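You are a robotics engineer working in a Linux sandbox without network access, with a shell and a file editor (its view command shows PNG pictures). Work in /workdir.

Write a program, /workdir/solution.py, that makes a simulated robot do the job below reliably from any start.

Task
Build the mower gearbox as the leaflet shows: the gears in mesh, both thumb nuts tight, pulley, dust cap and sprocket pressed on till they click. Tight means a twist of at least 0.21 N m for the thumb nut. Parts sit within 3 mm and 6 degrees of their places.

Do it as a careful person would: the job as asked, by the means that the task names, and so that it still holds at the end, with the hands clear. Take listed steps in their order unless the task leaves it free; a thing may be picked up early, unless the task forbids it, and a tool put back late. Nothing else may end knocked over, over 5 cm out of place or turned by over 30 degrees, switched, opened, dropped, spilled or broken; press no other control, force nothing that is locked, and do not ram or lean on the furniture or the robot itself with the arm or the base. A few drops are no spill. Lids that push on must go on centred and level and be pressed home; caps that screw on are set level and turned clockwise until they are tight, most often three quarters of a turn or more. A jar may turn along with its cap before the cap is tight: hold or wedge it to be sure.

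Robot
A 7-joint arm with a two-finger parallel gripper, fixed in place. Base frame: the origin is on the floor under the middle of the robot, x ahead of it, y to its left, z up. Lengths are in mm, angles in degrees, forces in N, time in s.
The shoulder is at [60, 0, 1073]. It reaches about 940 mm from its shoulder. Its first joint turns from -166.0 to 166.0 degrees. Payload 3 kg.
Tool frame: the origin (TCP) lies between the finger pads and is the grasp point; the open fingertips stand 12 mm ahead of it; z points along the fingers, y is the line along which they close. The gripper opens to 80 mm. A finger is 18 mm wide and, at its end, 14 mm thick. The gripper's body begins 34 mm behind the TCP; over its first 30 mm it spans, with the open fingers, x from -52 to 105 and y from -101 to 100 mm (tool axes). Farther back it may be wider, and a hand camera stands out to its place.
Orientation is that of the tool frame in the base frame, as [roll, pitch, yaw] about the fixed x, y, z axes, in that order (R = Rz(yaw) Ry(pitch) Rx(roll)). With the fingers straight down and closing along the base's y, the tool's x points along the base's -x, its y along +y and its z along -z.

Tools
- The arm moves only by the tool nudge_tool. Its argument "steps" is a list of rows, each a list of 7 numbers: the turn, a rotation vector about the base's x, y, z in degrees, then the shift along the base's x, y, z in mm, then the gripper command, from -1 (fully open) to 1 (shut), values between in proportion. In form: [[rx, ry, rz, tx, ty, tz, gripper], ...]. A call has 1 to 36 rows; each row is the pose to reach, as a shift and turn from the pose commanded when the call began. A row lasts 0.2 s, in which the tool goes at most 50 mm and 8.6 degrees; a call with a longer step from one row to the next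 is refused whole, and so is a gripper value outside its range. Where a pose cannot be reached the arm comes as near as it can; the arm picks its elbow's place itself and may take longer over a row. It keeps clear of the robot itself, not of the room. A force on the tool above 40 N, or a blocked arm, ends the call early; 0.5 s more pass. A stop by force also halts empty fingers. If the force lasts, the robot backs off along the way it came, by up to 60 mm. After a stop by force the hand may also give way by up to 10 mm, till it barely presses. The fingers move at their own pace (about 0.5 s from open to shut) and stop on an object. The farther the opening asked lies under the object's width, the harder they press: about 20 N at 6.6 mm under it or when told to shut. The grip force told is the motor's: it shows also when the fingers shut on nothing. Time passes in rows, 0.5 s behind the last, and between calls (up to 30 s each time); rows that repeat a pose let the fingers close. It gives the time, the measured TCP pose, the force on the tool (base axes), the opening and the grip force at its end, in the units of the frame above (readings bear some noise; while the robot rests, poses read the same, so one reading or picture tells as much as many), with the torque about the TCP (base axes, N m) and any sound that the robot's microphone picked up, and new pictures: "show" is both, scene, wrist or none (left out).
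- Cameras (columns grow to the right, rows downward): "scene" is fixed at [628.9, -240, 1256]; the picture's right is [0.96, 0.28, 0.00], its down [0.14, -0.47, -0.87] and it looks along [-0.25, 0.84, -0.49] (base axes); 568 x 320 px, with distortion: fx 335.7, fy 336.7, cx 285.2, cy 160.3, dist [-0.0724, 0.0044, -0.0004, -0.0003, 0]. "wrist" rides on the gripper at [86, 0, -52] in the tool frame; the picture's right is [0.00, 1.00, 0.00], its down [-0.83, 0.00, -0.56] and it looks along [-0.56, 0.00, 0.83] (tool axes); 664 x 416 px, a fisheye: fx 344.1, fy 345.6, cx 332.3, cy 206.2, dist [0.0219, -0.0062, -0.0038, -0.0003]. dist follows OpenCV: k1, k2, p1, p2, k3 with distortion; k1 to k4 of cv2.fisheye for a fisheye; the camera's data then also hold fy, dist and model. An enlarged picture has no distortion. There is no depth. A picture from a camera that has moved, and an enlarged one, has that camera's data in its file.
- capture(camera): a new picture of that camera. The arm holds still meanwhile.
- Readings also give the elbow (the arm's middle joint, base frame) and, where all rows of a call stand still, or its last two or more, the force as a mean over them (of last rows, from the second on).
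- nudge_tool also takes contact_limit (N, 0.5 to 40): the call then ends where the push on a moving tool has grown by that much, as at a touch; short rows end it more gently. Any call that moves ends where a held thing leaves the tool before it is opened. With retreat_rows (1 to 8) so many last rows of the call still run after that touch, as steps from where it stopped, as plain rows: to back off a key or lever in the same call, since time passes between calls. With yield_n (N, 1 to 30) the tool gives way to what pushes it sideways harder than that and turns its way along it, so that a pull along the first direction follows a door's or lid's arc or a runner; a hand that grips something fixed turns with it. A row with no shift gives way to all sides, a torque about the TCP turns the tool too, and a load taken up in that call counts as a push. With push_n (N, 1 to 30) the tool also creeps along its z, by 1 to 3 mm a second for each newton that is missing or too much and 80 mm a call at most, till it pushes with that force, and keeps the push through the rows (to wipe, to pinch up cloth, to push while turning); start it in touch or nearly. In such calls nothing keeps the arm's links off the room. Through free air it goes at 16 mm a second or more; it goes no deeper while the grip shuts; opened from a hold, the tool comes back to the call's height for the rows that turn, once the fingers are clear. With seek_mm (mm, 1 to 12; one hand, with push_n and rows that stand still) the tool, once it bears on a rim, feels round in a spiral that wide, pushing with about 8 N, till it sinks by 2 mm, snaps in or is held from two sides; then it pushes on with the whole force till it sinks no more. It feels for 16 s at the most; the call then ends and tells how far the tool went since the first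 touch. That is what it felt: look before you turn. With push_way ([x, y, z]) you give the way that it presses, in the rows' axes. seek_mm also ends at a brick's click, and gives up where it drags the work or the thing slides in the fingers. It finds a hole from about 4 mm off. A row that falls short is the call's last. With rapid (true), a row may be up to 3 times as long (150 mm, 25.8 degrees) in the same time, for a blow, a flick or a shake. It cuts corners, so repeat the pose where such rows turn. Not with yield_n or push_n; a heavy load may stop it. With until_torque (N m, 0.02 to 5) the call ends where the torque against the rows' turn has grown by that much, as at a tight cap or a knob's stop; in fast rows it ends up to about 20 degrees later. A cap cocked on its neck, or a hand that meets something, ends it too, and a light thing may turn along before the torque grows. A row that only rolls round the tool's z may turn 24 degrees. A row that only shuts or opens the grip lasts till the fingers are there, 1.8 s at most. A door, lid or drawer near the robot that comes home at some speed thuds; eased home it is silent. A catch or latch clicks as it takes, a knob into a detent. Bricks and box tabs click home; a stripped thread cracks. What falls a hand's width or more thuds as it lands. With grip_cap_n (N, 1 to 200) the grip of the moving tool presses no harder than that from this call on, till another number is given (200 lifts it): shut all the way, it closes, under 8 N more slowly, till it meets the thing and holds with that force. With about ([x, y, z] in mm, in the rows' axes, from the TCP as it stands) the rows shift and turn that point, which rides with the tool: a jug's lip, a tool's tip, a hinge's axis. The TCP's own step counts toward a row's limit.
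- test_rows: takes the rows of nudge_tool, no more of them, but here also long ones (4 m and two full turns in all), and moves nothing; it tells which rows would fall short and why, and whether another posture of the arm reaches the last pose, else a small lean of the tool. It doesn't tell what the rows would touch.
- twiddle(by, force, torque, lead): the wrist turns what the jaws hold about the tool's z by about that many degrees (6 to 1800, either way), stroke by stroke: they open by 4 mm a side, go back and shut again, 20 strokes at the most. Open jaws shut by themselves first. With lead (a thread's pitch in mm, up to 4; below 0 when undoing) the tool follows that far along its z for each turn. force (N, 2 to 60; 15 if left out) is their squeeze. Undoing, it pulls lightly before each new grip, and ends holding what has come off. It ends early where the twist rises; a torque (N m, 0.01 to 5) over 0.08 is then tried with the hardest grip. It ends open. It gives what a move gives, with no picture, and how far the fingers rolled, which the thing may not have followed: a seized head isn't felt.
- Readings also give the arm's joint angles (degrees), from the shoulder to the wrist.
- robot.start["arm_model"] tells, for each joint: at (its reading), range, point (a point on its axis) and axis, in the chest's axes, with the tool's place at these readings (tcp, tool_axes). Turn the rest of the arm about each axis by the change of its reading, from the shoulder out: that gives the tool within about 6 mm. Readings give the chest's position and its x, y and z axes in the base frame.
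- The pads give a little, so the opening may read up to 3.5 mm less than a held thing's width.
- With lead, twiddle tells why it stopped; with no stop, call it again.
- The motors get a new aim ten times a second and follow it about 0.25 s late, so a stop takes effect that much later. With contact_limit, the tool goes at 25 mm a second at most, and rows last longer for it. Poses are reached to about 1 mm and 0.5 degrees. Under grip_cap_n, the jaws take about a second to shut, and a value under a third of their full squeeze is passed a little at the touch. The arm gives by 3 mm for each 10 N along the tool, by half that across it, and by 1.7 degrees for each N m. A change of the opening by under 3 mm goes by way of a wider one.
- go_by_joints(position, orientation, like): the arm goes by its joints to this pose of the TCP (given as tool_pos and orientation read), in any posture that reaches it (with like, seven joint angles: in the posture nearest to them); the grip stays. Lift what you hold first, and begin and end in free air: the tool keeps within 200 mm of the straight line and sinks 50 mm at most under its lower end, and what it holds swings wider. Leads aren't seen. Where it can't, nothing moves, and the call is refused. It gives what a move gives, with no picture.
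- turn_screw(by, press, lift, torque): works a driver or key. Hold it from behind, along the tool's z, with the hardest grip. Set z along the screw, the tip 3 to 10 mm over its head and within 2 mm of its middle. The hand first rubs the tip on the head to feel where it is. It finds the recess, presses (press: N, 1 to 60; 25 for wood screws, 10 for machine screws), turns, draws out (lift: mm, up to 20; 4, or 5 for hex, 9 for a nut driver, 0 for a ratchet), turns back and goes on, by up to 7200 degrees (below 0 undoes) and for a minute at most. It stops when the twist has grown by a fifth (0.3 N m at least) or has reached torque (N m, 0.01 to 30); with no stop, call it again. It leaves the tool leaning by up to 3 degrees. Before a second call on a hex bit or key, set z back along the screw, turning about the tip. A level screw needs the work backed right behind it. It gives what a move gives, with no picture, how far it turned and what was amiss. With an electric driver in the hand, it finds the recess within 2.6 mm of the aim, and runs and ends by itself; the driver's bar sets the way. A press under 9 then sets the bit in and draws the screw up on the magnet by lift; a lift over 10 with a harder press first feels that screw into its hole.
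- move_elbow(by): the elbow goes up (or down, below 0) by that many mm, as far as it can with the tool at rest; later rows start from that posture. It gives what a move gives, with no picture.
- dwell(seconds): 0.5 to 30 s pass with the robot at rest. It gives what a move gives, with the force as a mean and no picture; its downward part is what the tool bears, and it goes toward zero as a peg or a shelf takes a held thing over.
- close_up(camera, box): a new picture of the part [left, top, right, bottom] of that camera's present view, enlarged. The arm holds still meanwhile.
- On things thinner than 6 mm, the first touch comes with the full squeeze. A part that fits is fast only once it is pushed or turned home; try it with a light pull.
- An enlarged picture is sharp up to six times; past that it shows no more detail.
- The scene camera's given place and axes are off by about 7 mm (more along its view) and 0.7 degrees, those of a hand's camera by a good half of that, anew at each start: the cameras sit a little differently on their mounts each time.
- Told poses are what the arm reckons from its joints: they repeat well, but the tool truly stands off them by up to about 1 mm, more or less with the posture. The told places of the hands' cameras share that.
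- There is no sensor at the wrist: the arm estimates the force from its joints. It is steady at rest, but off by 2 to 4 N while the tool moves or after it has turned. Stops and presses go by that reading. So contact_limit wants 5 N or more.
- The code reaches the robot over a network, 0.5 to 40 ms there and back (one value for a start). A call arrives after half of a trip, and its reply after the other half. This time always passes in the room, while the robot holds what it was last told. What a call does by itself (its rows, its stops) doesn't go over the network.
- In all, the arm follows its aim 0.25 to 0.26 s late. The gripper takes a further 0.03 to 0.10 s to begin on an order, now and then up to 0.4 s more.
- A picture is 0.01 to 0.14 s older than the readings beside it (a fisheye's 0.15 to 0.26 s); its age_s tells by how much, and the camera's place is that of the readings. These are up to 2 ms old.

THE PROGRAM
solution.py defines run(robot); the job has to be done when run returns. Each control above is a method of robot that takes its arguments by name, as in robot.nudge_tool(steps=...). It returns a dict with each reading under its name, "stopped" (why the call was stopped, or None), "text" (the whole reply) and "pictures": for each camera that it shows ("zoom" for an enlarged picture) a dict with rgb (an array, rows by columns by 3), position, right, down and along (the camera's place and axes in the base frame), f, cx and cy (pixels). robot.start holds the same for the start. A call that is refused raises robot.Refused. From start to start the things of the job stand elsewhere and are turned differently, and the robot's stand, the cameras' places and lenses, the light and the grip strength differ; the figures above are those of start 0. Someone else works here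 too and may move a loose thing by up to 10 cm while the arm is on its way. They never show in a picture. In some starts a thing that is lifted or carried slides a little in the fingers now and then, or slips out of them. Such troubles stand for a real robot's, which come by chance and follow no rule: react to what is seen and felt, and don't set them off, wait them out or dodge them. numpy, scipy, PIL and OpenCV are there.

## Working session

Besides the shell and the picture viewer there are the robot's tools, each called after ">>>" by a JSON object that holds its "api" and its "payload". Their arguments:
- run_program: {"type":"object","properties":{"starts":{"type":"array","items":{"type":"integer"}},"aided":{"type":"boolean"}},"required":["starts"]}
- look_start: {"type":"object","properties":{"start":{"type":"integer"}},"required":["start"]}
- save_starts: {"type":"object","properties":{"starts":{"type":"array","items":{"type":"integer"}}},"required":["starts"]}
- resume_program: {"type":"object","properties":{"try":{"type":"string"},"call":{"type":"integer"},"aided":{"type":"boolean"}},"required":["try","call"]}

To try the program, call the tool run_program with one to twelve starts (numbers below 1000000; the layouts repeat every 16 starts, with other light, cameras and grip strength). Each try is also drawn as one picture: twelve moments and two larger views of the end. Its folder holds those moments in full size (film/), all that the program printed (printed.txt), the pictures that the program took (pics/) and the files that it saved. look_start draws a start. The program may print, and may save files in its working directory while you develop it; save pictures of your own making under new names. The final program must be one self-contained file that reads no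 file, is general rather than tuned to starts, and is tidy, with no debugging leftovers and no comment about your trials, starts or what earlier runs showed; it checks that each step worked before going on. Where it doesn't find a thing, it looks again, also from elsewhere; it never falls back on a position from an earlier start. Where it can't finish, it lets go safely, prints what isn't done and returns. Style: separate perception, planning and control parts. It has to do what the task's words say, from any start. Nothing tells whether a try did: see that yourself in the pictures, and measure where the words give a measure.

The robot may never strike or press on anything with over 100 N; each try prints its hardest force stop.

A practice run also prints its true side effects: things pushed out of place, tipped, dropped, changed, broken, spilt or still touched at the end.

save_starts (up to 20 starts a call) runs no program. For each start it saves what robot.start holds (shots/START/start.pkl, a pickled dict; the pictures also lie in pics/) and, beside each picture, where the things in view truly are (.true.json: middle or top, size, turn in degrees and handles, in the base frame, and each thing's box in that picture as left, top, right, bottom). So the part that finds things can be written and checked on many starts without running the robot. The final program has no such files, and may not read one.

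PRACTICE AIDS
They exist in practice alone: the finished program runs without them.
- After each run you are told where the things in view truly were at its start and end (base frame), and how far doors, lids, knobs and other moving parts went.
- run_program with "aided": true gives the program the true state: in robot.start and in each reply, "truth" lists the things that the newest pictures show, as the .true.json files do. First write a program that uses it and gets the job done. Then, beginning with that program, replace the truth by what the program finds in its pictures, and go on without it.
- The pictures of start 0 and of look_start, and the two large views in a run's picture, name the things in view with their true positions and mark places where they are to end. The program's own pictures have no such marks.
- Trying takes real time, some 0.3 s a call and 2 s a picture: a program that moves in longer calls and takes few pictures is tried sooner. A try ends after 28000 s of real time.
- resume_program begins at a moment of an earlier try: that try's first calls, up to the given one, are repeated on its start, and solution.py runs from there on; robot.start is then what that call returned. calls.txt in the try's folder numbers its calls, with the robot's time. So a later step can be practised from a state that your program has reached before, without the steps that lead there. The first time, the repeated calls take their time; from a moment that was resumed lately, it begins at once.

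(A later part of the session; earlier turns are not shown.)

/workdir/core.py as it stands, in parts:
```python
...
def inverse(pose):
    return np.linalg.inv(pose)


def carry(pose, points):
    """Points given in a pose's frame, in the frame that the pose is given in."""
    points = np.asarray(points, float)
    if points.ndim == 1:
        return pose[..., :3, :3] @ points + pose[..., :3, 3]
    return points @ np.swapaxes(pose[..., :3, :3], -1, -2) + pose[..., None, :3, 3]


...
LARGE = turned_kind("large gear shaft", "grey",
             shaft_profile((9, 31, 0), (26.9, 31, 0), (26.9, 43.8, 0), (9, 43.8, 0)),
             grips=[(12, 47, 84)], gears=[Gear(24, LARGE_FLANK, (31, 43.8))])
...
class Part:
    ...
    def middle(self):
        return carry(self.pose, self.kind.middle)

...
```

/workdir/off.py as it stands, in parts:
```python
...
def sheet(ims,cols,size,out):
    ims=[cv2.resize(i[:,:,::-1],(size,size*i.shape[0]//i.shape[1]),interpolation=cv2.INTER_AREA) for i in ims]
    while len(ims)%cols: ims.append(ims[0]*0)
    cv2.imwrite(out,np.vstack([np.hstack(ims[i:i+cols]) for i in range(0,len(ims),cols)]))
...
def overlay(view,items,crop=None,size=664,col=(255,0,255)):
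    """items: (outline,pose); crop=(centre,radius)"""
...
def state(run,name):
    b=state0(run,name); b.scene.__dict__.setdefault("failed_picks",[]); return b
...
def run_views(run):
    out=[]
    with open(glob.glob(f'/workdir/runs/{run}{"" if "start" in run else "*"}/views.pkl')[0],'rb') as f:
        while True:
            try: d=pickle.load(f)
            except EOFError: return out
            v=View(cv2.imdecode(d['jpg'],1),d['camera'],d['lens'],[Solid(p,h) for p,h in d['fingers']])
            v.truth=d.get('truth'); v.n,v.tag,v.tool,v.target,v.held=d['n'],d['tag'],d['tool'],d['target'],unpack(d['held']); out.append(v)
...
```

```bash
cd /workdir && grep -v -E "== state" runs/023_start105/log.txt | grep -n -B14 -A10 -E "force on the tool|does not go on" | cut -c1-260 | head -150
```

```text
170-locate double gear shaft [-394.   25.   27.] [ 0.01 -0.32 -0.  ] 0.53 51 2
171-transfer 60 12 [-2.5  0.  64. ] 24.1 3.0 0
172-#263 447s go_by_  p=[-418.6    2.6  120. ] F=[ 0.9 -2.3  0.2] w=19.6 
173-#264 448s nudge_2  p=[-419.1    2.9   87.9] F=[ 0.2 -1.8 -0.4] w=19.6 
174-#265 449s nudge_2  p=[-419.1    2.8   87.8] F=[ 0.4 -2.  -0.6] w=25.6 
175-#268 453s nudge_6 {'contact_limit': 9.0} p=[-409.    23.1   41.3] F=[-0.8  0.2  0. ] w=25.6 
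176-#269 454s nudge_1  p=[-409.4   23.1   40.8] F=[0.4 0.4 0.7] w=11.7 
177-#270 455s nudge_2  p=[-414.8   11.6   65.6] F=[ 1.6  0.7 -3.4] w=11.7 
178-#271 463s nudge_36  p=[-76.9 -18.4 150. ] F=[ 1.9  0.5 -4.1] w=11.7 
179-#272 471s nudge_35  p=[240.6 -47.6  94.1] F=[-1.   0.3 -4.1] w=11.7 
180-#273 472s nudge_1  p=[239.6 -47.7 104.8] F=[ 0.4  0.8 -4.6] w=11.7 
181-#274 474s go_by_  p=[239.6 -47.4 104.9] F=[-0.2  0.6 -4.5] w=11.7 
182-#275 474s nudge_1  p=[239.9 -47.3  94.1] F=[-0.4  0.4 -3.3] w=11.7 
183-#276 476s nudge_5 {'contact_limit': 9.0} p=[239.9 -47.6  71.7] F=[ 0.6 -0.4 -4.6] w=11.7 
184:#277 478s nudge_9 {'contact_limit': 6} p=[240.3 -47.2  63.3] F=[-0.2  0.4 -3.8] w=11.7 stopped in row 7: the force on the tool changed by as much as was asked; the commanded pose now lies on the row's line, as far along as the tool got
185-#278 478s nudge_1  p=[240.3 -47.1  63.4] F=[-0.4  0.4 -4.5] w=11.7 
186-#279 479s nudge_1  p=[240.2 -47.1  64.7] F=[-0.2  0.5  0.4] w=26.7 
187-#280 482s nudge_8  p=[240.1 -48.2 172.8] F=[ 0.4  0.6 -0.5] w=26.7 
188-#281 492s go_by_  p=[233.  -56.9 185.5] F=[-1.6  1.3  1.9] w=26.7 
189-#284 496s go_by_  p=[246.8 -56.8 185. ] F=[-1.4  1.6  1. ] w=26.7 
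190-locate double gear shaft [241. -53.  42.] [-1.37 -3.05  0.01] 0.73 0 2
191-transfer 0 12 [ 0.    0.   60.25] 1.2 0.1 None
192-#287 507s go_by_  p=[241.1 -52.7 119.8] F=[-0.4 -0.3  1.5] w=26.7 
193-#288 508s nudge_1  p=[241.5 -52.7 119. ] F=[-1.1  0.7  1.1] w=26.7 
194-#289 508s nudge_2  p=[241.5 -52.7 119. ] F=[-1.3  0.6  0.9] w=26.7 
--
207-===== large gear shaft at +45 mm along the base, 14 mm over the board
208-#304 545s nudge_2  p=[ -1.3  -1.7 164. ] F=[1.8 0.2 0.1] w=19.8 
209-#305 548s go_by_  p=[-184.2 -202.   185. ] F=[ 0.4 -0.2  0.2] w=19.8 
210-#308 553s go_by_  p=[-169.6 -202.3  184.8] F=[ 1.7  0.8 -0.9] w=19.8 
211-locate large gear shaft [-177. -194.   42.] [0.28 0.2  0.3 ] 0.75 0 2
212-transfer 0 12 [ 0.    0.   60.25] 1.0 0.1 None
213-#311 564s nudge_3  p=[-177.1 -194.8  118.4] F=[ 1.2  0.6 -0.3] w=19.8 
214-#312 566s nudge_2  p=[-176.9 -194.9  118.9] F=[ 0.9  0.8 -0.1] w=25.8 
215-#315 570s nudge_6 {'contact_limit': 9.0} p=[-176.9 -194.6   60. ] F=[-0.3  0.3  1. ] w=25.8 
216-#316 571s nudge_1  p=[-176.9 -194.8   60.2] F=[ 0.4 -0.9  1.5] w=11.7 
217-#317 572s nudge_2  p=[-177.  -195.1   88.9] F=[-0.2  0.5  1.2] w=11.2 
218-#318 580s nudge_36  p=[ 45.    0.3 122.5] F=[ 0.4  0.1 -2.1] w=11.2 
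219-held [-0.    0.02 -8.42] [ 0. -0.  0.] 0.25 307
220-mate [0. 0. 0.]
221:#321 584s nudge_9  p=[ 49.8   5.5 107.8] F=[-1.3 -2.2 -4.4] w=11.8 stops so far: 1, the hardest at 44 N | stopped in row 9: the force on the tool passed its limit at 44 N (the readings are from after the stop); the commanded pose is now the measured one
222-#322 587s nudge_16 {'push_n': 8} p=[ 49.2   6.1 103. ] F=[-0.8 -2.6  3.8] w=11.8 mean force: [-2.52, -0.96, 2.7] | stops so far: 1, the hardest at 44 N
223-gap 37.2
224-#323 604s nudge_15 {'push_n': 10, 'seek_mm': 3} p=[ 47.9   3.9 104. ] F=[ 0.3 -3.3  4.2] w=11.4 mean force: [-2.8, -0.84, 4.63] | the tool went since the first touch: [-2.5, -0.6, 1.1] | stops so far: 1, the hardest at 44 N
225-gap 38.2
226-#324 605s nudge_1  p=[ 46.4   6.6 103.7] F=[-1.4 -4.1 21.6] w=11.5 
227-#325 607s nudge_8  p=[ 45.8   0.1 118.9] F=[-1.4  0.  15.9] w=11.4 
228-held [-0.03 -0.05 -6.11] [0.   0.01 0.  ] 0.31 270
229-mate [0. 0. 0.]
230:#328 610s nudge_10  p=[ 43.2   6.7 117.7] F=[ 0.7 -1.7  4. ] w=11.5 stops so far: 2, the hardest at 44 N | stopped in row 5: the force on the tool passed its limit at 44 N (the readings are from after the stop); the commanded pose is now the measured one
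231-#329 614s nudge_16 {'push_n': 8} p=[ 43.5   6.7 117.7] F=[0.1 0.3 3.5] w=11.5 mean force: [0.26, -0.15, 3.98] | stops so far: 2, the hardest at 44 N
232-gap 58.0
233-#330 631s nudge_15 {'push_n': 10, 'seek_mm': 4} p=[ 44.2   6.4 116.5] F=[1.8 1.  2.3] w=11.5 mean force: [0.13, -0.17, 4.21] | the tool went since the first touch: [0.1, -0.7, -1.3] | stops so far: 2, the hardest at 44 N
234-gap 56.8
235:#331 632s nudge_2  p=[ 40.   10.1 106.9] F=[ 0.1 -1.8  3. ] w=11.5 stops so far: 3, the hardest at 49 N | stopped in row 2: the force on the tool passed its limit at 49 N (the readings are from after the stop); the commanded pose is now the measured one
236-#332 634s nudge_5  p=[ 45.    1.5 121.2] F=[ 0.4 -0.4 -3.6] w=11.5 
237-held [ 0.    0.02 -5.57] [ 0.01 -0.01  0.  ] 0.26 267
238-mate [0. 0. 0.]
239:#335 638s nudge_11  p=[41.7  3.6 96.3] F=[ 1.1 -2.3 -7.4] w=11.5 stops so far: 4, the hardest at 49 N | stopped in row 10: the force on the tool passed its limit at 40 N (the readings are from after the stop); the commanded pose is now the measured one
240-#336 642s nudge_16 {'push_n': 8} p=[41.2  5.8 91.1] F=[ 3.  -3.8  5.8] w=11.7 mean force: [-0.08, -3.51, 2.16] | stops so far: 4, the hardest at 49 N
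241-gap 36.9
242-#337 658s nudge_15 {'push_n': 10, 'seek_mm': 6} p=[40.5  3.1 88.4] F=[ 2.3 -1.2  3.7] w=11.7 mean force: [1.37, -1.88, 4.38] | the tool went since the first touch: [-2.3, -1.3, -2.4] | stops so far: 4, the hardest at 49 N
243-gap 34.2
244-#338 675s nudge_15 {'push_n': 10, 'seek_mm': 6} p=[38.   5.9 86. ] F=[2.8 0.8 2.1] w=11.7 mean force: [1.68, -2.28, 4.56] | the tool went since the first touch: [0.1, 3.7, -2.8] | stops so far: 4, the hardest at 49 N
245-gap 31.8
246-#339 692s nudge_15 {'push_n': 10, 'seek_mm': 6} p=[38.2  0.9 83.4] F=[1.4 1.6 3.8] w=11.7 mean force: [2.04, -1.34, 4.4] | the tool went since the first touch: [-3.4, -3.6, -2.5] | stops so far: 4, the hardest at 49 N
247-gap 29.2
248-#340 693s nudge_1  p=[38.2  1.1 83.3] F=[ 1.3 -0.   8.5] w=11.7 
249:TROUBLE the part does not go on
250-#341 701s nudge_36  p=[-176.4 -200.1   71.1] F=[ 0.8  0.4 -3.7] w=11.7 
251-#342 702s nudge_5 {'contact_limit': 9.0} p=[-176.8 -199.7   50.8] F=[-0.7 -0.6  1.5] w=11.7 
252:#343 703s nudge_9 {'contact_limit': 6} p=[-176.7 -199.8   50.8] F=[ 0.8 -1.1 -1.4] w=11.7 stops so far: 4, the hardest at 49 N | stopped in row 2: the force on the tool changed by as much as was asked; the commanded pose now lies on the row's line, as far 
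253-#344 704s nudge_1  p=[-177.1 -199.7   51.5] F=[ 0.7  0.1 -4.6] w=11.7 
254-#345 705s nudge_1  p=[-177.  -199.6   51.7] F=[ 1.1  0.4 -1.4] w=25.6 
255-#346 707s nudge_8  p=[-175.4 -199.9  160.7] F=[ 0.1 -0.4 -0.1] w=25.6 
256-#347 722s go_by_  p=[-184.  -202.   185.7] F=[-0.4  0.6 -1.2] w=25.6 
257-#350 726s go_by_  p=[-170.  -201.7  185.5] F=[ 1.   0.1 -0.8] w=25.6 
258-locate large gear shaft [-163. -213.   26.] [ -3.26 -22.41 -16.22] 0.65 30 2
259-transfer 0 12 [ 0.    0.   60.25] 1.3 0.1 None
260-#353 741s go_by_  p=[-170.8 -206.4  119.9] F=[ 1.5 -0.2 -0.6] w=25.6 
261-#354 742s nudge_1  p=[-170.1 -206.7  100.7] F=[ 1.3 -0.7 -1.1] w=25.6 
262-#355 743s nudge_2  p=[-170.  -207.2  100.2] F=[ 1.8 -1.2 -1.3] w=25.6 
--
470-===== thumb nut at +100 mm along the base, 72 mm over the board
471-#596 1370s go_by_  p=[-110.6   63.4  126.1] F=[-0.5 -0.6  0.3] w=42.8 
472-#599 1374s go_by_  p=[-118.8   63.3  126.1] F=[0.1 0.5 0.7] w=42.8 
473-locate thumb nut [-115.   59.   14.] [-0.    0.18 -0.42] 0.76 90 2
474-transfer 65 28 [-7.5  0.  19. ] 8.7 2.1 0
475-#602 1388s go_by_  p=[-122.8   63.3  120.5] F=[0.4 1.2 1.8] w=42.8 
476-#603 1388s nudge_2  p=[-122.6   63.1   62.8] F=[ 1.  -0.3  2. ] w=42.8 
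477-#604 1389s nudge_2  p=[-122.6   63.1   63.1] F=[ 0.5 -0.2  1.7] w=42.8 
478-#607 1393s nudge_5 {'contact_limit': 9.0} p=[-122.1   64.5   22. ] F=[ 0.1  0.4 -0.3] w=42.8 
479-#608 1394s nudge_1  p=[-122.1   64.5   22. ] F=[ 0.4  0.8 -0.1] w=26.8 
480-#609 1395s nudge_2  p=[-122.1   63.5   49.3] F=[-0.9  1.1 -1.8] w=26.6 
481-#610 1403s nudge_36  p=[-153.9 -166.2   53. ] F=[ 1.1  0.6 -3.3] w=26.2 
482-#611 1404s nudge_1  p=[-153.7 -166.3   52.7] F=[ 1.7  0.1 -4.1] w=26.2 
483-#612 1405s nudge_5 {'contact_limit': 9.0} p=[-153.2 -166.    30.7] F=[-0.5 -0.4 -1. ] w=26.2 
484:#613 1407s nudge_9 {'contact_limit': 6} p=[-153.  -166.3   22.1] F=[ 0.5 -0.5  2.1] w=26.2 stops so far: 4, the hardest at 49 N | stopped in row 7: the force on the tool changed by as much as was asked; the commanded pose now lies on the row's line, as far
485-#614 1408s nudge_1  p=[-152.9 -166.5   23. ] F=[-0.1  0.   0. ] w=26.2 
486-#615 1409s nudge_1  p=[-152.9 -166.5   23.1] F=[-0.3  0.4  0.3] w=42.3 
487-#616 1410s nudge_3  p=[-152.7 -166.2   68.1] F=[ 0.1 -0.9 -0.2] w=42.3 
488-#617 1414s nudge_2  p=[-153.1 -166.4  119.8] F=[1.4 0.3 0.5] w=42.3 
489-#618 1417s go_by_  p=[-146.2 -166.   121.1] F=[-2.8  0.3  2.3] w=42.3 
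490-#621 1421s go_by_  p=[-154.  -165.6  121.4] F=[-0.8 -0.1  2.6] w=42.3 
491-locate thumb nut [-149. -169.   10.] [ 1.45 -0.17  0.11] 0.79 1 2
492-transfer 0 28 [ 0.   0.  16.5] 0.7 0.2 None
493-#624 1427s nudge_3  p=[-149.1 -168.7   55.3] F=[-0.8  0.7  1.3] w=42.3 
494-#625 1428s nudge_2  p=[-149.  -168.8   55.6] F=[-1.1  0.8  1.4] w=42.3 
```

```bash
cd /workdir && export OMP_NUM_THREADS=1 OPENBLAS_NUM_THREADS=1 && cat src/c3_parts.py t25.py && grep -v -E "^#|== state" runs/023_start105/log.txt | sed -n 1,200p | cut -c1-150 | grep -A60 "===== large"
```

```text
@dataclass(eq=False)
class Part:
    """A part as last seen: its pose, the share of its outline that lay on edges, and that outline's length."""

    kind: Kind
    pose: np.ndarray
    support: float = 1.0
    length: float = 0.0

    @property
    def axis(self):
        return self.pose[:3, 2]

    @property
    def middle(self):
        return carry(self.pose, self.kind.middle)

    @property
    def tilt(self):
        return angle_between(self.axis, UP)

    @property
    def solids(self):
        return [solid.moved(self.pose) for solid in self.kind.solids]

    @property
    def evidence(self):
        return (self.support - 0.3) * np.sqrt(self.length)

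    @property
    def plausible(self):
        return self.support * self.length > min(2.5 * self.kind.size, 85) and self.support > 0.2 + 2.8 / np.sqrt(self.length)

    def distance(self, points):
        return self.kind.distance(carry(inverse(self.pose), points))

    def overlaps(self, solids):
        core = carry(self.pose, np.vstack([self.kind.skin, self.kind.middle]))
        return any(solid.distance(core).min() < -4 for solid in solids)


def axes_round(step, most=np.pi):
    """Directions about `step` apart, up to the angle `most` from the vertical."""
    rings = [(tilt, max(1, round(2 * np.pi * np.sin(tilt) / step)))
             for tilt in np.linspace(0, most, round(most / step) + 1)]
    return np.vstack([level(np.arange(n) * 2 * np.pi / n) * np.sin(tilt) + UP * np.cos(tilt) for tilt, n in rings])


def fit_part(views, kind, pose, reach=2.0, slack=(20, 20, 20, 0.5, 0.5, 0.5), blockers=()):
    """The part whose outline lies best on the edges, from a pose that is off by about `reach`."""
    unrolled = slack if kind.round else (*slack[:3], 1e-3, *slack[4:])
    pose = fit_outline(views, kind.rough, pose, (reach * 1.5, reach, reach), kind.middle, unrolled, blockers)
    if kind.gears:
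        phases = pose @ pose_of(turn(np.outer(np.arange(10) * kind.period / 10, UP)))
        shifts = shift_grid(min(2.5, slack[0]), 0.8, (-1.5, 0, 1.5))
        phases, merit = search_outline(views, kind.fine, phases, shifts, carry(pose, kind.middle), kind.size, 0.9)
        pose = phases[merit.argmax()]
    pose = fit_outline(views, kind.fine, pose, (1.5, 1.2, 0.9, 0.7), kind.middle, slack, blockers)
    return Part(kind, pose, *edge_support(views, kind.fine, pose, blockers))


def find_part(views, kind, near, spread, floors, blockers=(), axes=None):
    """The likeliest part of this kind within `spread` of a place, with its lowest point at one of the `floors`."""
    grain, floor = min(0.5 + kind.size / 36, 2.5), np.mean(floors)
    if not kind.round:
        axes = np.tile(UP, (60, 1))
    elif axes is None:
        axes = axes_round(min(4 * grain / kind.size, 15 * DEG), np.pi / 2 if kind.ends_alike else np.pi)
    middles = np.c_[np.tile(near[:2], (len(axes), 1)), floor + kind.depth(axes)]
    poses = kind.posed(middles, axes)
    if not kind.round:
        poses = poses @ pose_of(turn(np.outer(np.arange(60) * 3 * DEG, UP)))
    poses, merit = search_outline(views, kind.rough, poses, shift_grid(spread, grain, floors - floor),
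                                  middles.mean(0), kind.size, grain)
    found, least = [], max(0.85 * merit.max(), 0.13)
    while len(found) < 3 and merit.max() > least:
        best = merit.argmax()
        found.append(fit_part(views, kind, poses[best], 1.6 * grain, blockers=blockers))
        merit[angle_between(axes, axes[best]) < 20 * DEG] = -1
    return max(found, key=lambda part: part.evidence, default=None)


def find_held(view, held, tool):
    """The part in the fingers, with its pose in the tool frame: it may have slid and turned between the pads."""
    kind, pose = held.kind, tool @ held.pose
    middle = carry(pose, kind.middle)
    poses = np.array([turned(pose, angle * DEG * tool[:3, 1], tool[:3, 3]) for angle in range(-36, 37, 4)])
    poses, merit = search_outline([view], kind.rough, poses, np.outer(np.arange(-16, 12, 0.7), UP), middle, kind.size + 12,
                                  0.4 + kind.size / 50)
    starts = [pose, poses[merit.argmax()], *shifted(pose, np.outer((-9, -6, -3, 3, 6), UP))]
    kept, *others = (fit_part([view], kind, start, 1.6, (0.15, 0.5, 2, 0.03, 0.05, 0.5)) for start in starts)
    slid = max(others, key=lambda part: part.evidence)
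    seen = slid if slid.evidence > 1.1 * kept.evidence and slid.support > kept.support + 0.04 else kept
    return replace(seen, pose=inverse(tool) @ seen.pose)


def find_on_mate(views, part, seat, travel, blockers):
    """The part as it stands upright over a seat, up to `travel` above it."""
    kind = part.kind
    upright = pose_of(turn(swing(part.axis, UP)) @ part.pose[:3, :3], seat[:3, 3])
    poses = shifted(upright, np.arange(0, travel + 1, 1.5)[:, None] * UP)
    poses, merit = search_outline(views, kind.rough, poses, shift_grid(0.8, 0.8), carry(poses[len(poses) // 2], kind.middle),
                                  kind.size + travel / 2, 0.5 + kind.size / 50)
    home, higher = (fit_part(views, kind, pose, 1.5, (0.5, 0.5, 1.5, 0.03, 0.03, 0.5), blockers)
                    for pose in (upright, poses[merit.argmax()]))
    return higher if higher.support > home.support + 0.04 else home


def find_mate(view, outline, pose, blockers):
    """How far sideways the thing that a part goes on stands from where it was expected; zero where it is not clear."""
    seen = fit_outline([view], outline, pose, (4, 3, 2, 1.2, 0.8), np.zeros(3), (3, 3, 0.4, 1e-4, 1e-4, 1e-4), blockers)
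    support, length = edge_support([view], outline, seen, blockers)
    offset = (seen - pose)[:3, 3] * (1, 1, 0)
    return offset if support > 0.5 and length > 25 and np.linalg.norm(offset) < 5 else np.zeros(3)
from off import *
import sys
for d in sorted(glob.glob('runs/02[0-9]_start*')):
    r=d.split('/')[1]
    if not any(r.startswith(a) for a in sys.argv[1:]): continue
    out=[]
    for v in run_views(r):
        if '_line_up' in v.tag and v.truth:
            m=carry(v.tool,v.held.middle); ts=[t for t in v.truth if KIND.get(t['name']) is v.held.kind]
            if not ts: continue
            t=min(ts,key=lambda t:np.linalg.norm(t['centre']-m)); e=v.tool[:3,:3].T@(t['centre']-m)
            te=abs(t['tilt']-replace(v.held,pose=v.tool@v.held.pose).tilt/DEG)
            if 60>np.linalg.norm(e)>3 or 170>te>3: out.append(f'{v.held.kind.name[:6]}#{v.n} {e.round()} t{t["tilt"]}')
    print(r,out,flush=True)
===== large gear shaft at +45 mm along the base, 14 mm over the board
locate large gear shaft [-177. -194.   42.] [0.28 0.2  0.3 ] 0.75 0 2
transfer 0 12 [ 0.    0.   60.25] 1.0 0.1 None
held [-0.    0.02 -8.42] [ 0. -0.  0.] 0.25 307
mate [0. 0. 0.]
gap 37.2
gap 38.2
held [-0.03 -0.05 -6.11] [0.   0.01 0.  ] 0.31 270
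mate [0. 0. 0.]
gap 58.0
gap 56.8
held [ 0.    0.02 -5.57] [ 0.01 -0.01  0.  ] 0.26 267
mate [0. 0. 0.]
gap 36.9
gap 34.2
gap 31.8
gap 29.2
TROUBLE the part does not go on
locate large gear shaft [-163. -213.   26.] [ -3.26 -22.41 -16.22] 0.65 30 2
transfer 0 12 [ 0.    0.   60.25] 1.3 0.1 None
held [-0.05 -0.34 -0.91] [-0.   -0.03  0.  ] 0.51 368
mate [0.26 1.04 0.  ]
gap 14.3
gap 0.5
seated [0.7  1.07 0.17] 0.2 0.67 591
===== pillar at -100 mm along the base, 22 mm over the board
locate pillar [93. 86. 20.] [ 0.12  0.44 -0.  ] 0.76 0 2
transfer 0 20 [ 0.    0.   28.25] 1.1 0.2 None
held [-0.01 -1.25 -0.83] [ 0.01 -0.    0.  ] 0.64 188
mate [0.51 0.24 0.  ]
gap 0.6
seated [0.02 0.75 0.74] 0.3 0.83 251
===== pillar at +100 mm along the base, 22 mm over the board
locate pillar [ 172. -238.    6.] [0.07 0.24 0.01] 0.79 0 2
transfer 0 20 [ 0.    0.   28.25] 2.1 0.6 None
held [-0.   -1.17  0.13] [ 0. -0.  0.] 0.67 192
mate [0.43 0.82 0.  ]
gap -0.2
seated [0.43 1.06 0.32] 0.3 0.86 246
===== bridge plate at +0 mm along the base, 62 mm over the board
locate bridge plate [  10. -150.   17.] [ 7.14 -7.29  0.54] 0.86 0 2
transfer 0 40 [ 0.    0.   13.25] 1.9 0.3 None
held [-0.06 -0.38 -0.93] [ 0.01 -0.    0.  ] 0.76 138
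mate [0. 0. 0.]
gap 1.0
seated [-0.18  0.77  0.18] 0.2 0.83 184
===== bush at -45 mm along the base, 62 mm over the board
locate bush [ -81. -228.   -5.] [-0.16 -0.45 -0.26] 0.85 0 2
transfer 0 26 [ 0.   0.  24.5] 3.0 0.2 None
held [ 0.01 -1.38  0.3 ] [-0.   -0.01  0.  ] 0.72 257
mate [0.03 0.18 0.  ]
gap -0.4
seated [0.03 0.15 0.2 ] 0.1 0.87 231
===== bush at -0 mm along the base, 62 mm over the board
locate bush [259. 116.  -3.] [0.28 0.44 0.06] 0.84 13 2
transfer 0 26 [ 0.   0.  24.5] 3.1 0.2 None
held [ 0.   -1.11  0.83] [-0.01 -0.01  0.  ] 0.61 263
mate [-0.15  1.47  0.  ]
gap -1.0
seated [0.4  0.61 0.79] 1.0 0.8 228
===== bush at +45 mm along the base, 62 mm over the board
```

```bash
cd /workdir && export OMP_NUM_THREADS=1 OPENBLAS_NUM_THREADS=1 && cat > t35.py <<'EOF'
from off import *
V=[v for v in run_views('023_start105') if '_line_up' in v.tag and v.held.kind is LARGE]
ims=[]
for v in V:
    t=[t for t in v.truth if t['name']=='large gear shaft'][0]
    print(v.n,carry(inverse(v.tool),np.array(t['centre'])).round(1),t.get('tilt'),v.held.middle.round(1),v.held.axis)
    ims.append(overlay(v,[(LARGE.rough,v.tool@v.held.pose)]))
sheet(ims,2,600,'v/m.png')
EOF
python3 t35.py; python3 t25.py 023; grep -v -E "^#|== state" runs/023_start115/log.txt | cut -c1-150 | grep -B4 -A3 TROUBLE
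```

```text
320 [-0.6 -0.2 48.1] 1 [-0.2  0.  18.3] [ 0. -0. -1.]
327 [ 1.8  0.3 47.5] 3 [-0.2  0.   9.9] [ 0. -0. -1.]
334 [ 5.6 -1.  35.4] 10 [-0.2 -0.   3.8] [ 0.    0.01 -1.  ]
363 [-0.6 -0.7 18.3] 0 [-0.3  0.  18.6] [ 0. -0. -1.]
023_start101 []
023_start102 []
023_start105 ['large #320 [-0. -0. 30.] t1', 'large #327 [ 2.  0. 38.] t3', 'large #334 [ 6. -1. 32.] t10']
023_start107 []
023_start110 []
023_start111 ['bush#162 [ 2. -0.  2.] t1']
023_start115 []
023_start122 []
missing []
===== bush at -45 mm along the base, 12 mm over the board
locate bush [-190. -181.    9.] [-0.27  0.2  -0.19] 0.83 0 2
transfer 0 26 [ 0.   0.  24.5] 2.7 0.1 None
TROUBLE the part slipped out of the fingers
locate bush [ 352. -113.    9.] [ 0.39  0.46 -0.13] 0.75 2 2
transfer 0 26 [ 0.   0.  24.5] 2.7 0.1 None
held [-0.02 -0.91 -0.43] [-0.04  0.    0.  ] 0.82 259
--
seated [ 0.14 -0.05  0.04] 0.1 0.71 753
===== large gear shaft at +45 mm along the base, 14 mm over the board
locate large gear shaft [-245.  -90.   42.] [-0.22  0.17  0.46] 0.72 0 2
transfer 0 12 [ 0.    0.   60.25] 1.0 0.1 None
TROUBLE the part slipped out of the fingers
locate large gear shaft [-158.  -92.   29.] [ 0.08 -0.08 -0.02] 0.6 118 2
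transfer 100 12 [-7.5  0.  61.5] 13.8 2.0 50
TROUBLE the fingers met something
locate large gear shaft [-157.  -90.   29.] [ 1.55  1.44 -0.01] 0.61 118 2
transfer -90 12 [ 5.  0. 59.] 15.9 2.0 50
TROUBLE the fingers met something
locate large gear shaft [-158.  -92.   29.] [-1.98 -0.68  0.02] 0.62 118 2
transfer 100 12 [-7.5  0.  61.5] 17.6 2.0 50
TROUBLE the fingers met something
locate large gear shaft [-159.  -85.   29.] [5.02 5.49 0.05] 0.61 117 2
transfer -95 12 [10.  0. 59.] 19.4 2.2 50
TROUBLE the fingers met something
locate large gear shaft [-159.  -82.   29.] [ 1.8   2.29 -0.02] 0.6 117 2
transfer 100 12 [-7.5  0.  61.5] 21.0 2.0 50
TROUBLE the fingers met something
locate large gear shaft [-159.  -81.   30.] [0.82 0.8  0.03] 0.62 117 2
transfer -95 12 [10.  0. 59.] 22.4 2.2 50
TROUBLE the fingers met something
locate large gear shaft [-159.  -79.   30.] [1.46 1.56 0.01] 0.62 117 2
transfer 95 12 [-10.   0.  59.] 23.2 1.9 50
TROUBLE the fingers met something
locate large gear shaft [-159.  -79.   29.] [-0.    0.05 -0.06] 0.62 118 2
transfer -95 12 [10.  0. 59.] 25.4 2.2 50
TROUBLE the fingers met something
locate large gear shaft [-159.  -77.   29.] [1.2  0.58 0.03] 0.61 117 2
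transfer 105 12 [-10.    0.   66.5] 23.3 4.1 50
locate large gear shaft [241. -54.  32.] [-1.95 -4.01  0.09] 0.7 50 2
--
seated [ 0.43 -0.39  0.11] 0.1 0.79 561
===== pillar at -100 mm along the base, 22 mm over the board
locate pillar [-68. 135.   6.] [-0.03  0.29 -0.18] 0.81 0 2
transfer 0 20 [ 0.    0.   28.25] 0.7 0.2 None
TROUBLE the part slipped out of the fingers
locate pillar [-70. 135.   6.] [-0.06  0.18  0.13] 0.7 0 2
transfer 0 20 [ 0.    0.   28.25] 0.7 0.2 None
held [-0.01  1.02 -0.18] [ 0.01 -0.    0.  ] 0.72 194
--
seated [-0.16  0.28  0.29] 0.3 0.87 248
===== pillar at +100 mm along the base, 22 mm over the board
locate pillar [24. 74. 20.] [-0.08  0.19  0.12] 0.79 0 2
transfer 0 20 [ 0.    0.   28.25] 0.9 0.6 None
TROUBLE the part slipped out of the fingers
locate pillar [23. 74. 20.] [-0.05  0.23 -0.4 ] 0.78 0 2
transfer 0 20 [ 0.    0.   28.25] 1.2 0.6 None
held [0.08 0.8  2.42] [-0.05 -0.02  0.  ] 0.55 206
--
seated [ 0.13 -0.73 -0.05] 0.2 0.9 180
===== bush at -45 mm along the base, 62 mm over the board
locate bush [  43. -242.   -5.] [-0.8   0.33 -0.  ] 0.78 0 2
transfer 0 26 [ 0.   0.  24.5] 3.7 0.2 None
TROUBLE the part slipped out of the fingers
locate bush [-158.  115.   -2.] [-0.85 -0.81  1.04] 0.84 73 2
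transfer -75 26 [ 5.  0. 17.] 14.0 1.3 68
locate bush [241. -49.  12.] [ 0.82 -0.08  0.08] 0.76 69 2
transfer -20 26 [ 5.  0. 22.] 3.1 0.6 0
locate bush [241. -52.   9.] [-1.51 -1.83  0.09] 0.76 1 2
transfer 0 26 [ 0.   0.  24.5] 2.7 0.2 None
TROUBLE the part slipped out of the fingers
locate bush [157. -38.   9.] [ 0.11  0.03 -0.91] 0.78 1 2
transfer 0 26 [ 0.   0.  24.5] 3.2 0.2 None
held [-0.02  0.72  0.26] [0.01 0.   0.  ] 0.75 272
```

View /workdir/v/m.png

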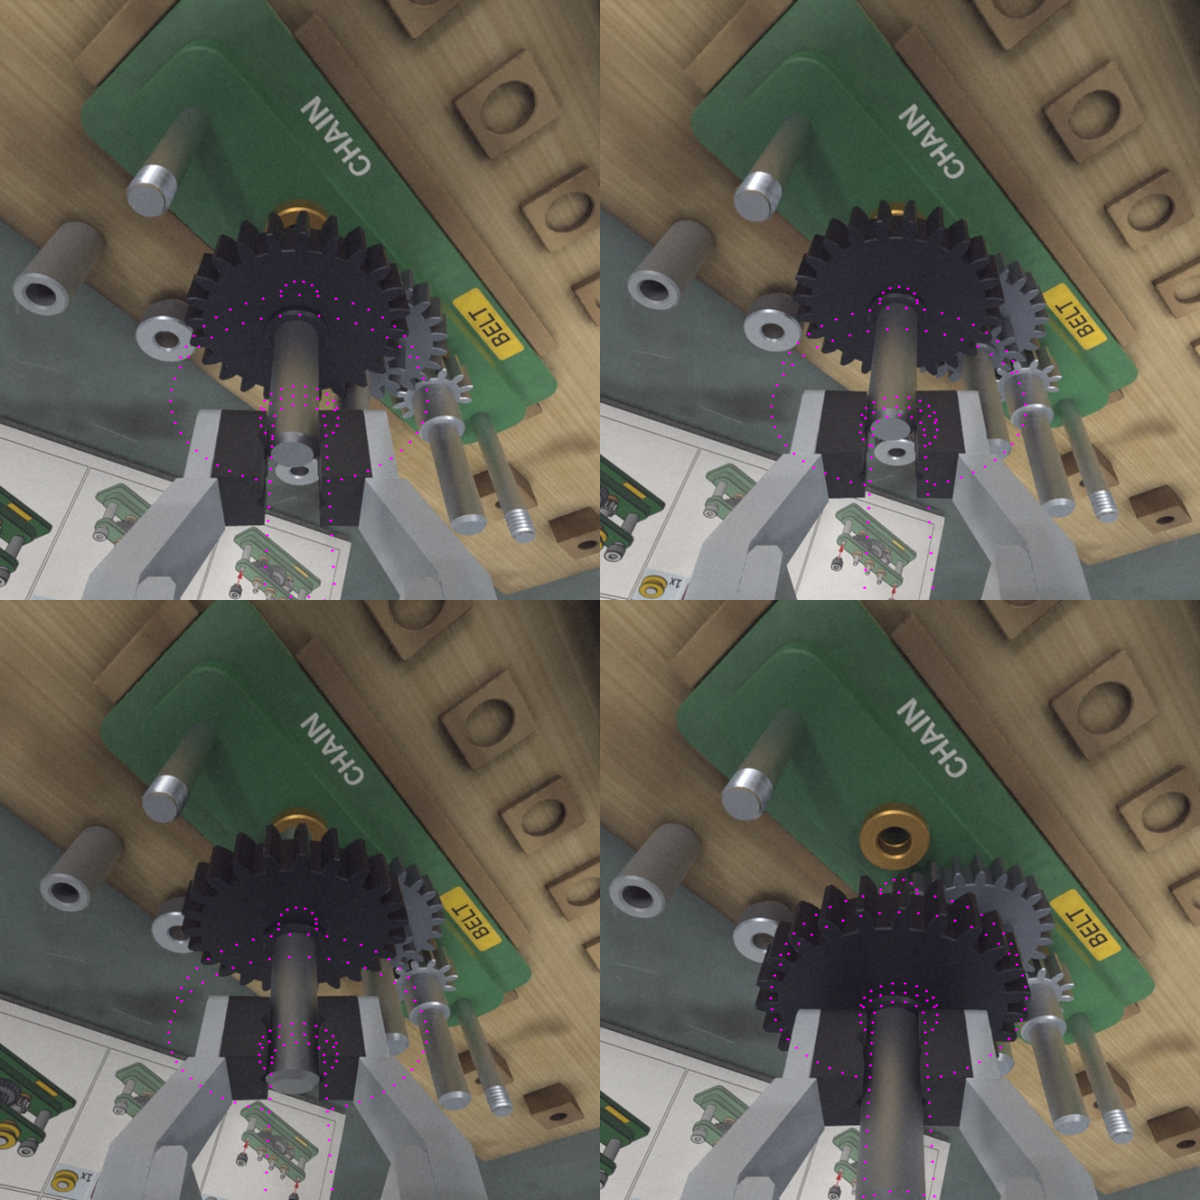

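```bash
cd /workdir && export OMP_NUM_THREADS=1 OPENBLAS_NUM_THREADS=1 && grep -v -E "== state" runs/023_start115/log.txt | grep -B4 -E "TROUBLE the fingers met" | cut -c1-200 | head -60; cat > t36.py <<'EOF'
from off import *
V=[v for v in run_views('023_start115')]
b=state('023_start115','done5'); S=b.scene
W=[v for v in V if ('_last_look' in v.tag or 'locate' in v.tag) and np.linalg.norm(carry(inverse(S.bench),v.target)[:2]-(-158,-88))<25]
ims=[]
for v in W[:6]:
    t=[t for t in v.truth if t['name']=='large gear shaft'][0]
    print(v.n,v.tag,carry(inverse(S.bench),np.array(t['centre'])).round(1),t.get('tilt'),(S.bench[:3,:3].T@v.tool[:3,:3]).round(2).tolist())
    ims.append(v.rgb)
sheet(ims,3,440,'v/m.png')
EOF
python3 t36.py
```

```text
#284 508s nudge_1  p=[-143.3 -114.9   95.9] F=[-0.9  1.5  1. ] w=0.0 
#285 509s nudge_2  p=[-143.4 -115.1   95.6] F=[0.2 1.5 0.8] w=26.0 
#288 513s nudge_8 {'contact_limit': 9.0} p=[-140.4 -106.3   61.9] F=[-2.1 -1.3 -1.8] w=26.0 stopped in row 5: the force on the tool changed by as much as was asked; the commanded pose now lies on the 
#289 515s nudge_5  p=[-146.2 -123.9  130.5] F=[-0.1  0.8 -2.5] w=26.0 
TROUBLE the fingers met something
--
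#297 560s nudge_1  p=[-147.6 -113.3   94.9] F=[ 1.3 -0.1  1. ] w=26.0 
#298 561s nudge_2  p=[-147.6 -113.6   95. ] F=[0.4 0.1 0.8] w=26.0 
#301 564s nudge_8 {'contact_limit': 9.0} p=[-145.1 -104.9   62.9] F=[ 0.8 -0.2  0.7] w=26.0 stopped in row 5: the force on the tool changed by as much as was asked; the commanded pose now lies on the 
#302 566s nudge_5  p=[-151.2 -122.2  132.9] F=[-0.5  0.4 -0.6] w=26.0 
TROUBLE the fingers met something
--
#310 608s nudge_1  p=[-147.8 -122.4   93.3] F=[-0.2 -1.6 -0.1] w=26.0 
#311 609s nudge_2  p=[-147.7 -122.9   93.1] F=[-0.7 -1.7 -0.6] w=26.0 
#314 613s nudge_8 {'contact_limit': 9.0} p=[-143.  -109.6   58.8] F=[ 0.6  1.  -1.3] w=26.0 stopped in row 6: the force on the tool changed by as much as was asked; the commanded pose now lies on the 
#315 614s nudge_5  p=[-152.2 -134.6  125.3] F=[-0.8  1.1 -2.5] w=26.0 
TROUBLE the fingers met something
--
#323 658s nudge_1  p=[-148.4 -114.    94.2] F=[-0.1  0.8  0.4] w=26.0 
#324 659s nudge_2  p=[-148.1 -114.2   94.1] F=[-0.1  0.8  0.1] w=26.0 
#327 663s nudge_7 {'contact_limit': 9.0} p=[-144.5 -100.9   60.5] F=[-1.2  0.1 -0.8] w=26.0 stopped in row 5: the force on the tool changed by as much as was asked; the commanded pose now lies on the 
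#328 665s nudge_5  p=[-151.4 -124.9  124.1] F=[ 0.3  0.7 -0.7] w=26.0 
TROUBLE the fingers met something
--
#336 710s nudge_1  p=[-148.6 -111.8   93.8] F=[-0.9  0.5 -0.9] w=26.0 
#337 711s nudge_2  p=[-148.6 -112.3   93.6] F=[-0.7  0.4 -1.4] w=26.0 
#340 715s nudge_8 {'contact_limit': 9.0} p=[-144.7 -100.7   60.8] F=[-0.5  1.9  1.2] w=26.0 stopped in row 5: the force on the tool changed by as much as was asked; the commanded pose now lies on the 
#341 716s nudge_5  p=[-153.5 -125.1  127.7] F=[1.1 2.3 0.9] w=26.0 
TROUBLE the fingers met something
--
#349 760s nudge_1  p=[-150.8 -111.6   93.6] F=[1.3 2.3 1.1] w=26.0 
#350 760s nudge_2  p=[-150.8 -111.9   93.5] F=[0.8 1.6 1.4] w=26.0 
#353 764s nudge_7 {'contact_limit': 9.0} p=[-146.2  -99.9   59.8] F=[-0.9 -1.5  0.8] w=26.0 stopped in row 5: the force on the tool changed by as much as was asked; the commanded pose now lies on the 
#354 766s nudge_5  p=[-155.  -123.4  123.9] F=[ 0.5 -0.8 -0.1] w=26.0 
TROUBLE the fingers met something
--
#362 813s nudge_1  p=[-146.5 -101.4   96. ] F=[ 0.1 -0.8 -1.8] w=26.0 
#363 814s nudge_2  p=[-146.4 -101.5   96. ] F=[ 0.4 -0.7 -2. ] w=26.0 
#366 817s nudge_7 {'contact_limit': 9.0} p=[-143.3  -93.1   62.9] F=[-2.4 -0.4  1.1] w=26.0 stopped in row 5: the force on the tool changed by as much as was asked; the commanded pose now lies on the 
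#367 819s nudge_5  p=[-149.3 -110.5  128.3] F=[-0.1  0.8  1.8] w=26.0 
TROUBLE the fingers met something
--
#375 864s nudge_1  p=[-152.3 -111.4   92.1] F=[-0.2  0.5  2.2] w=26.0 
#376 864s nudge_2  p=[-152.4 -111.5   92.4] F=[-0.6 -0.3  1.6] w=26.0 
#379 868s nudge_7 {'contact_limit': 9.0} p=[-145.9  -96.7   57.4] F=[1.1 0.3 1.6] w=26.4 stopped in row 5: the force on the tool changed by as much as was asked; the commanded pose now lies on the row
#380 870s nudge_5  p=[-157.5 -122.9  119.6] F=[0.8 0.4 0.7] w=26.0 
TROUBLE the fingers met something
273 look/look/near_views/locate [-158.5  -91.    28. ] 118 [[-0.71, -0.71, -0.0], [-0.71, 0.71, -0.01], [0.01, -0.0, -1.0]]
276 look/look/near_views/locate [-158.5  -91.    28. ] 118 [[0.71, -0.71, 0.0], [-0.71, -0.71, -0.01], [0.01, 0.0, -1.0]]
279 look/look/near_views/locate [-158.5  -91.    28. ] 118 [[-0.71, -0.71, -0.0], [-0.71, 0.71, -0.0], [0.01, 0.0, -1.0]]
282 look/look/near_views/locate [-158.5  -91.    28. ] 118 [[0.71, -0.71, 0.0], [-0.71, -0.71, -0.01], [0.01, 0.0, -1.0]]
287 _last_look/take/_advance/fill_next_seat [-158.5  -91.    28. ] 118 [[0.92, -0.31, -0.22], [-0.23, -0.92, 0.32], [-0.31, -0.24, -0.92]]
292 look/look/near_views/locate [-158.5  -88.1   28. ] 118 [[-0.71, -0.7, -0.01], [-0.7, 0.71, -0.01], [0.01, 0.0, -1.0]]
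```

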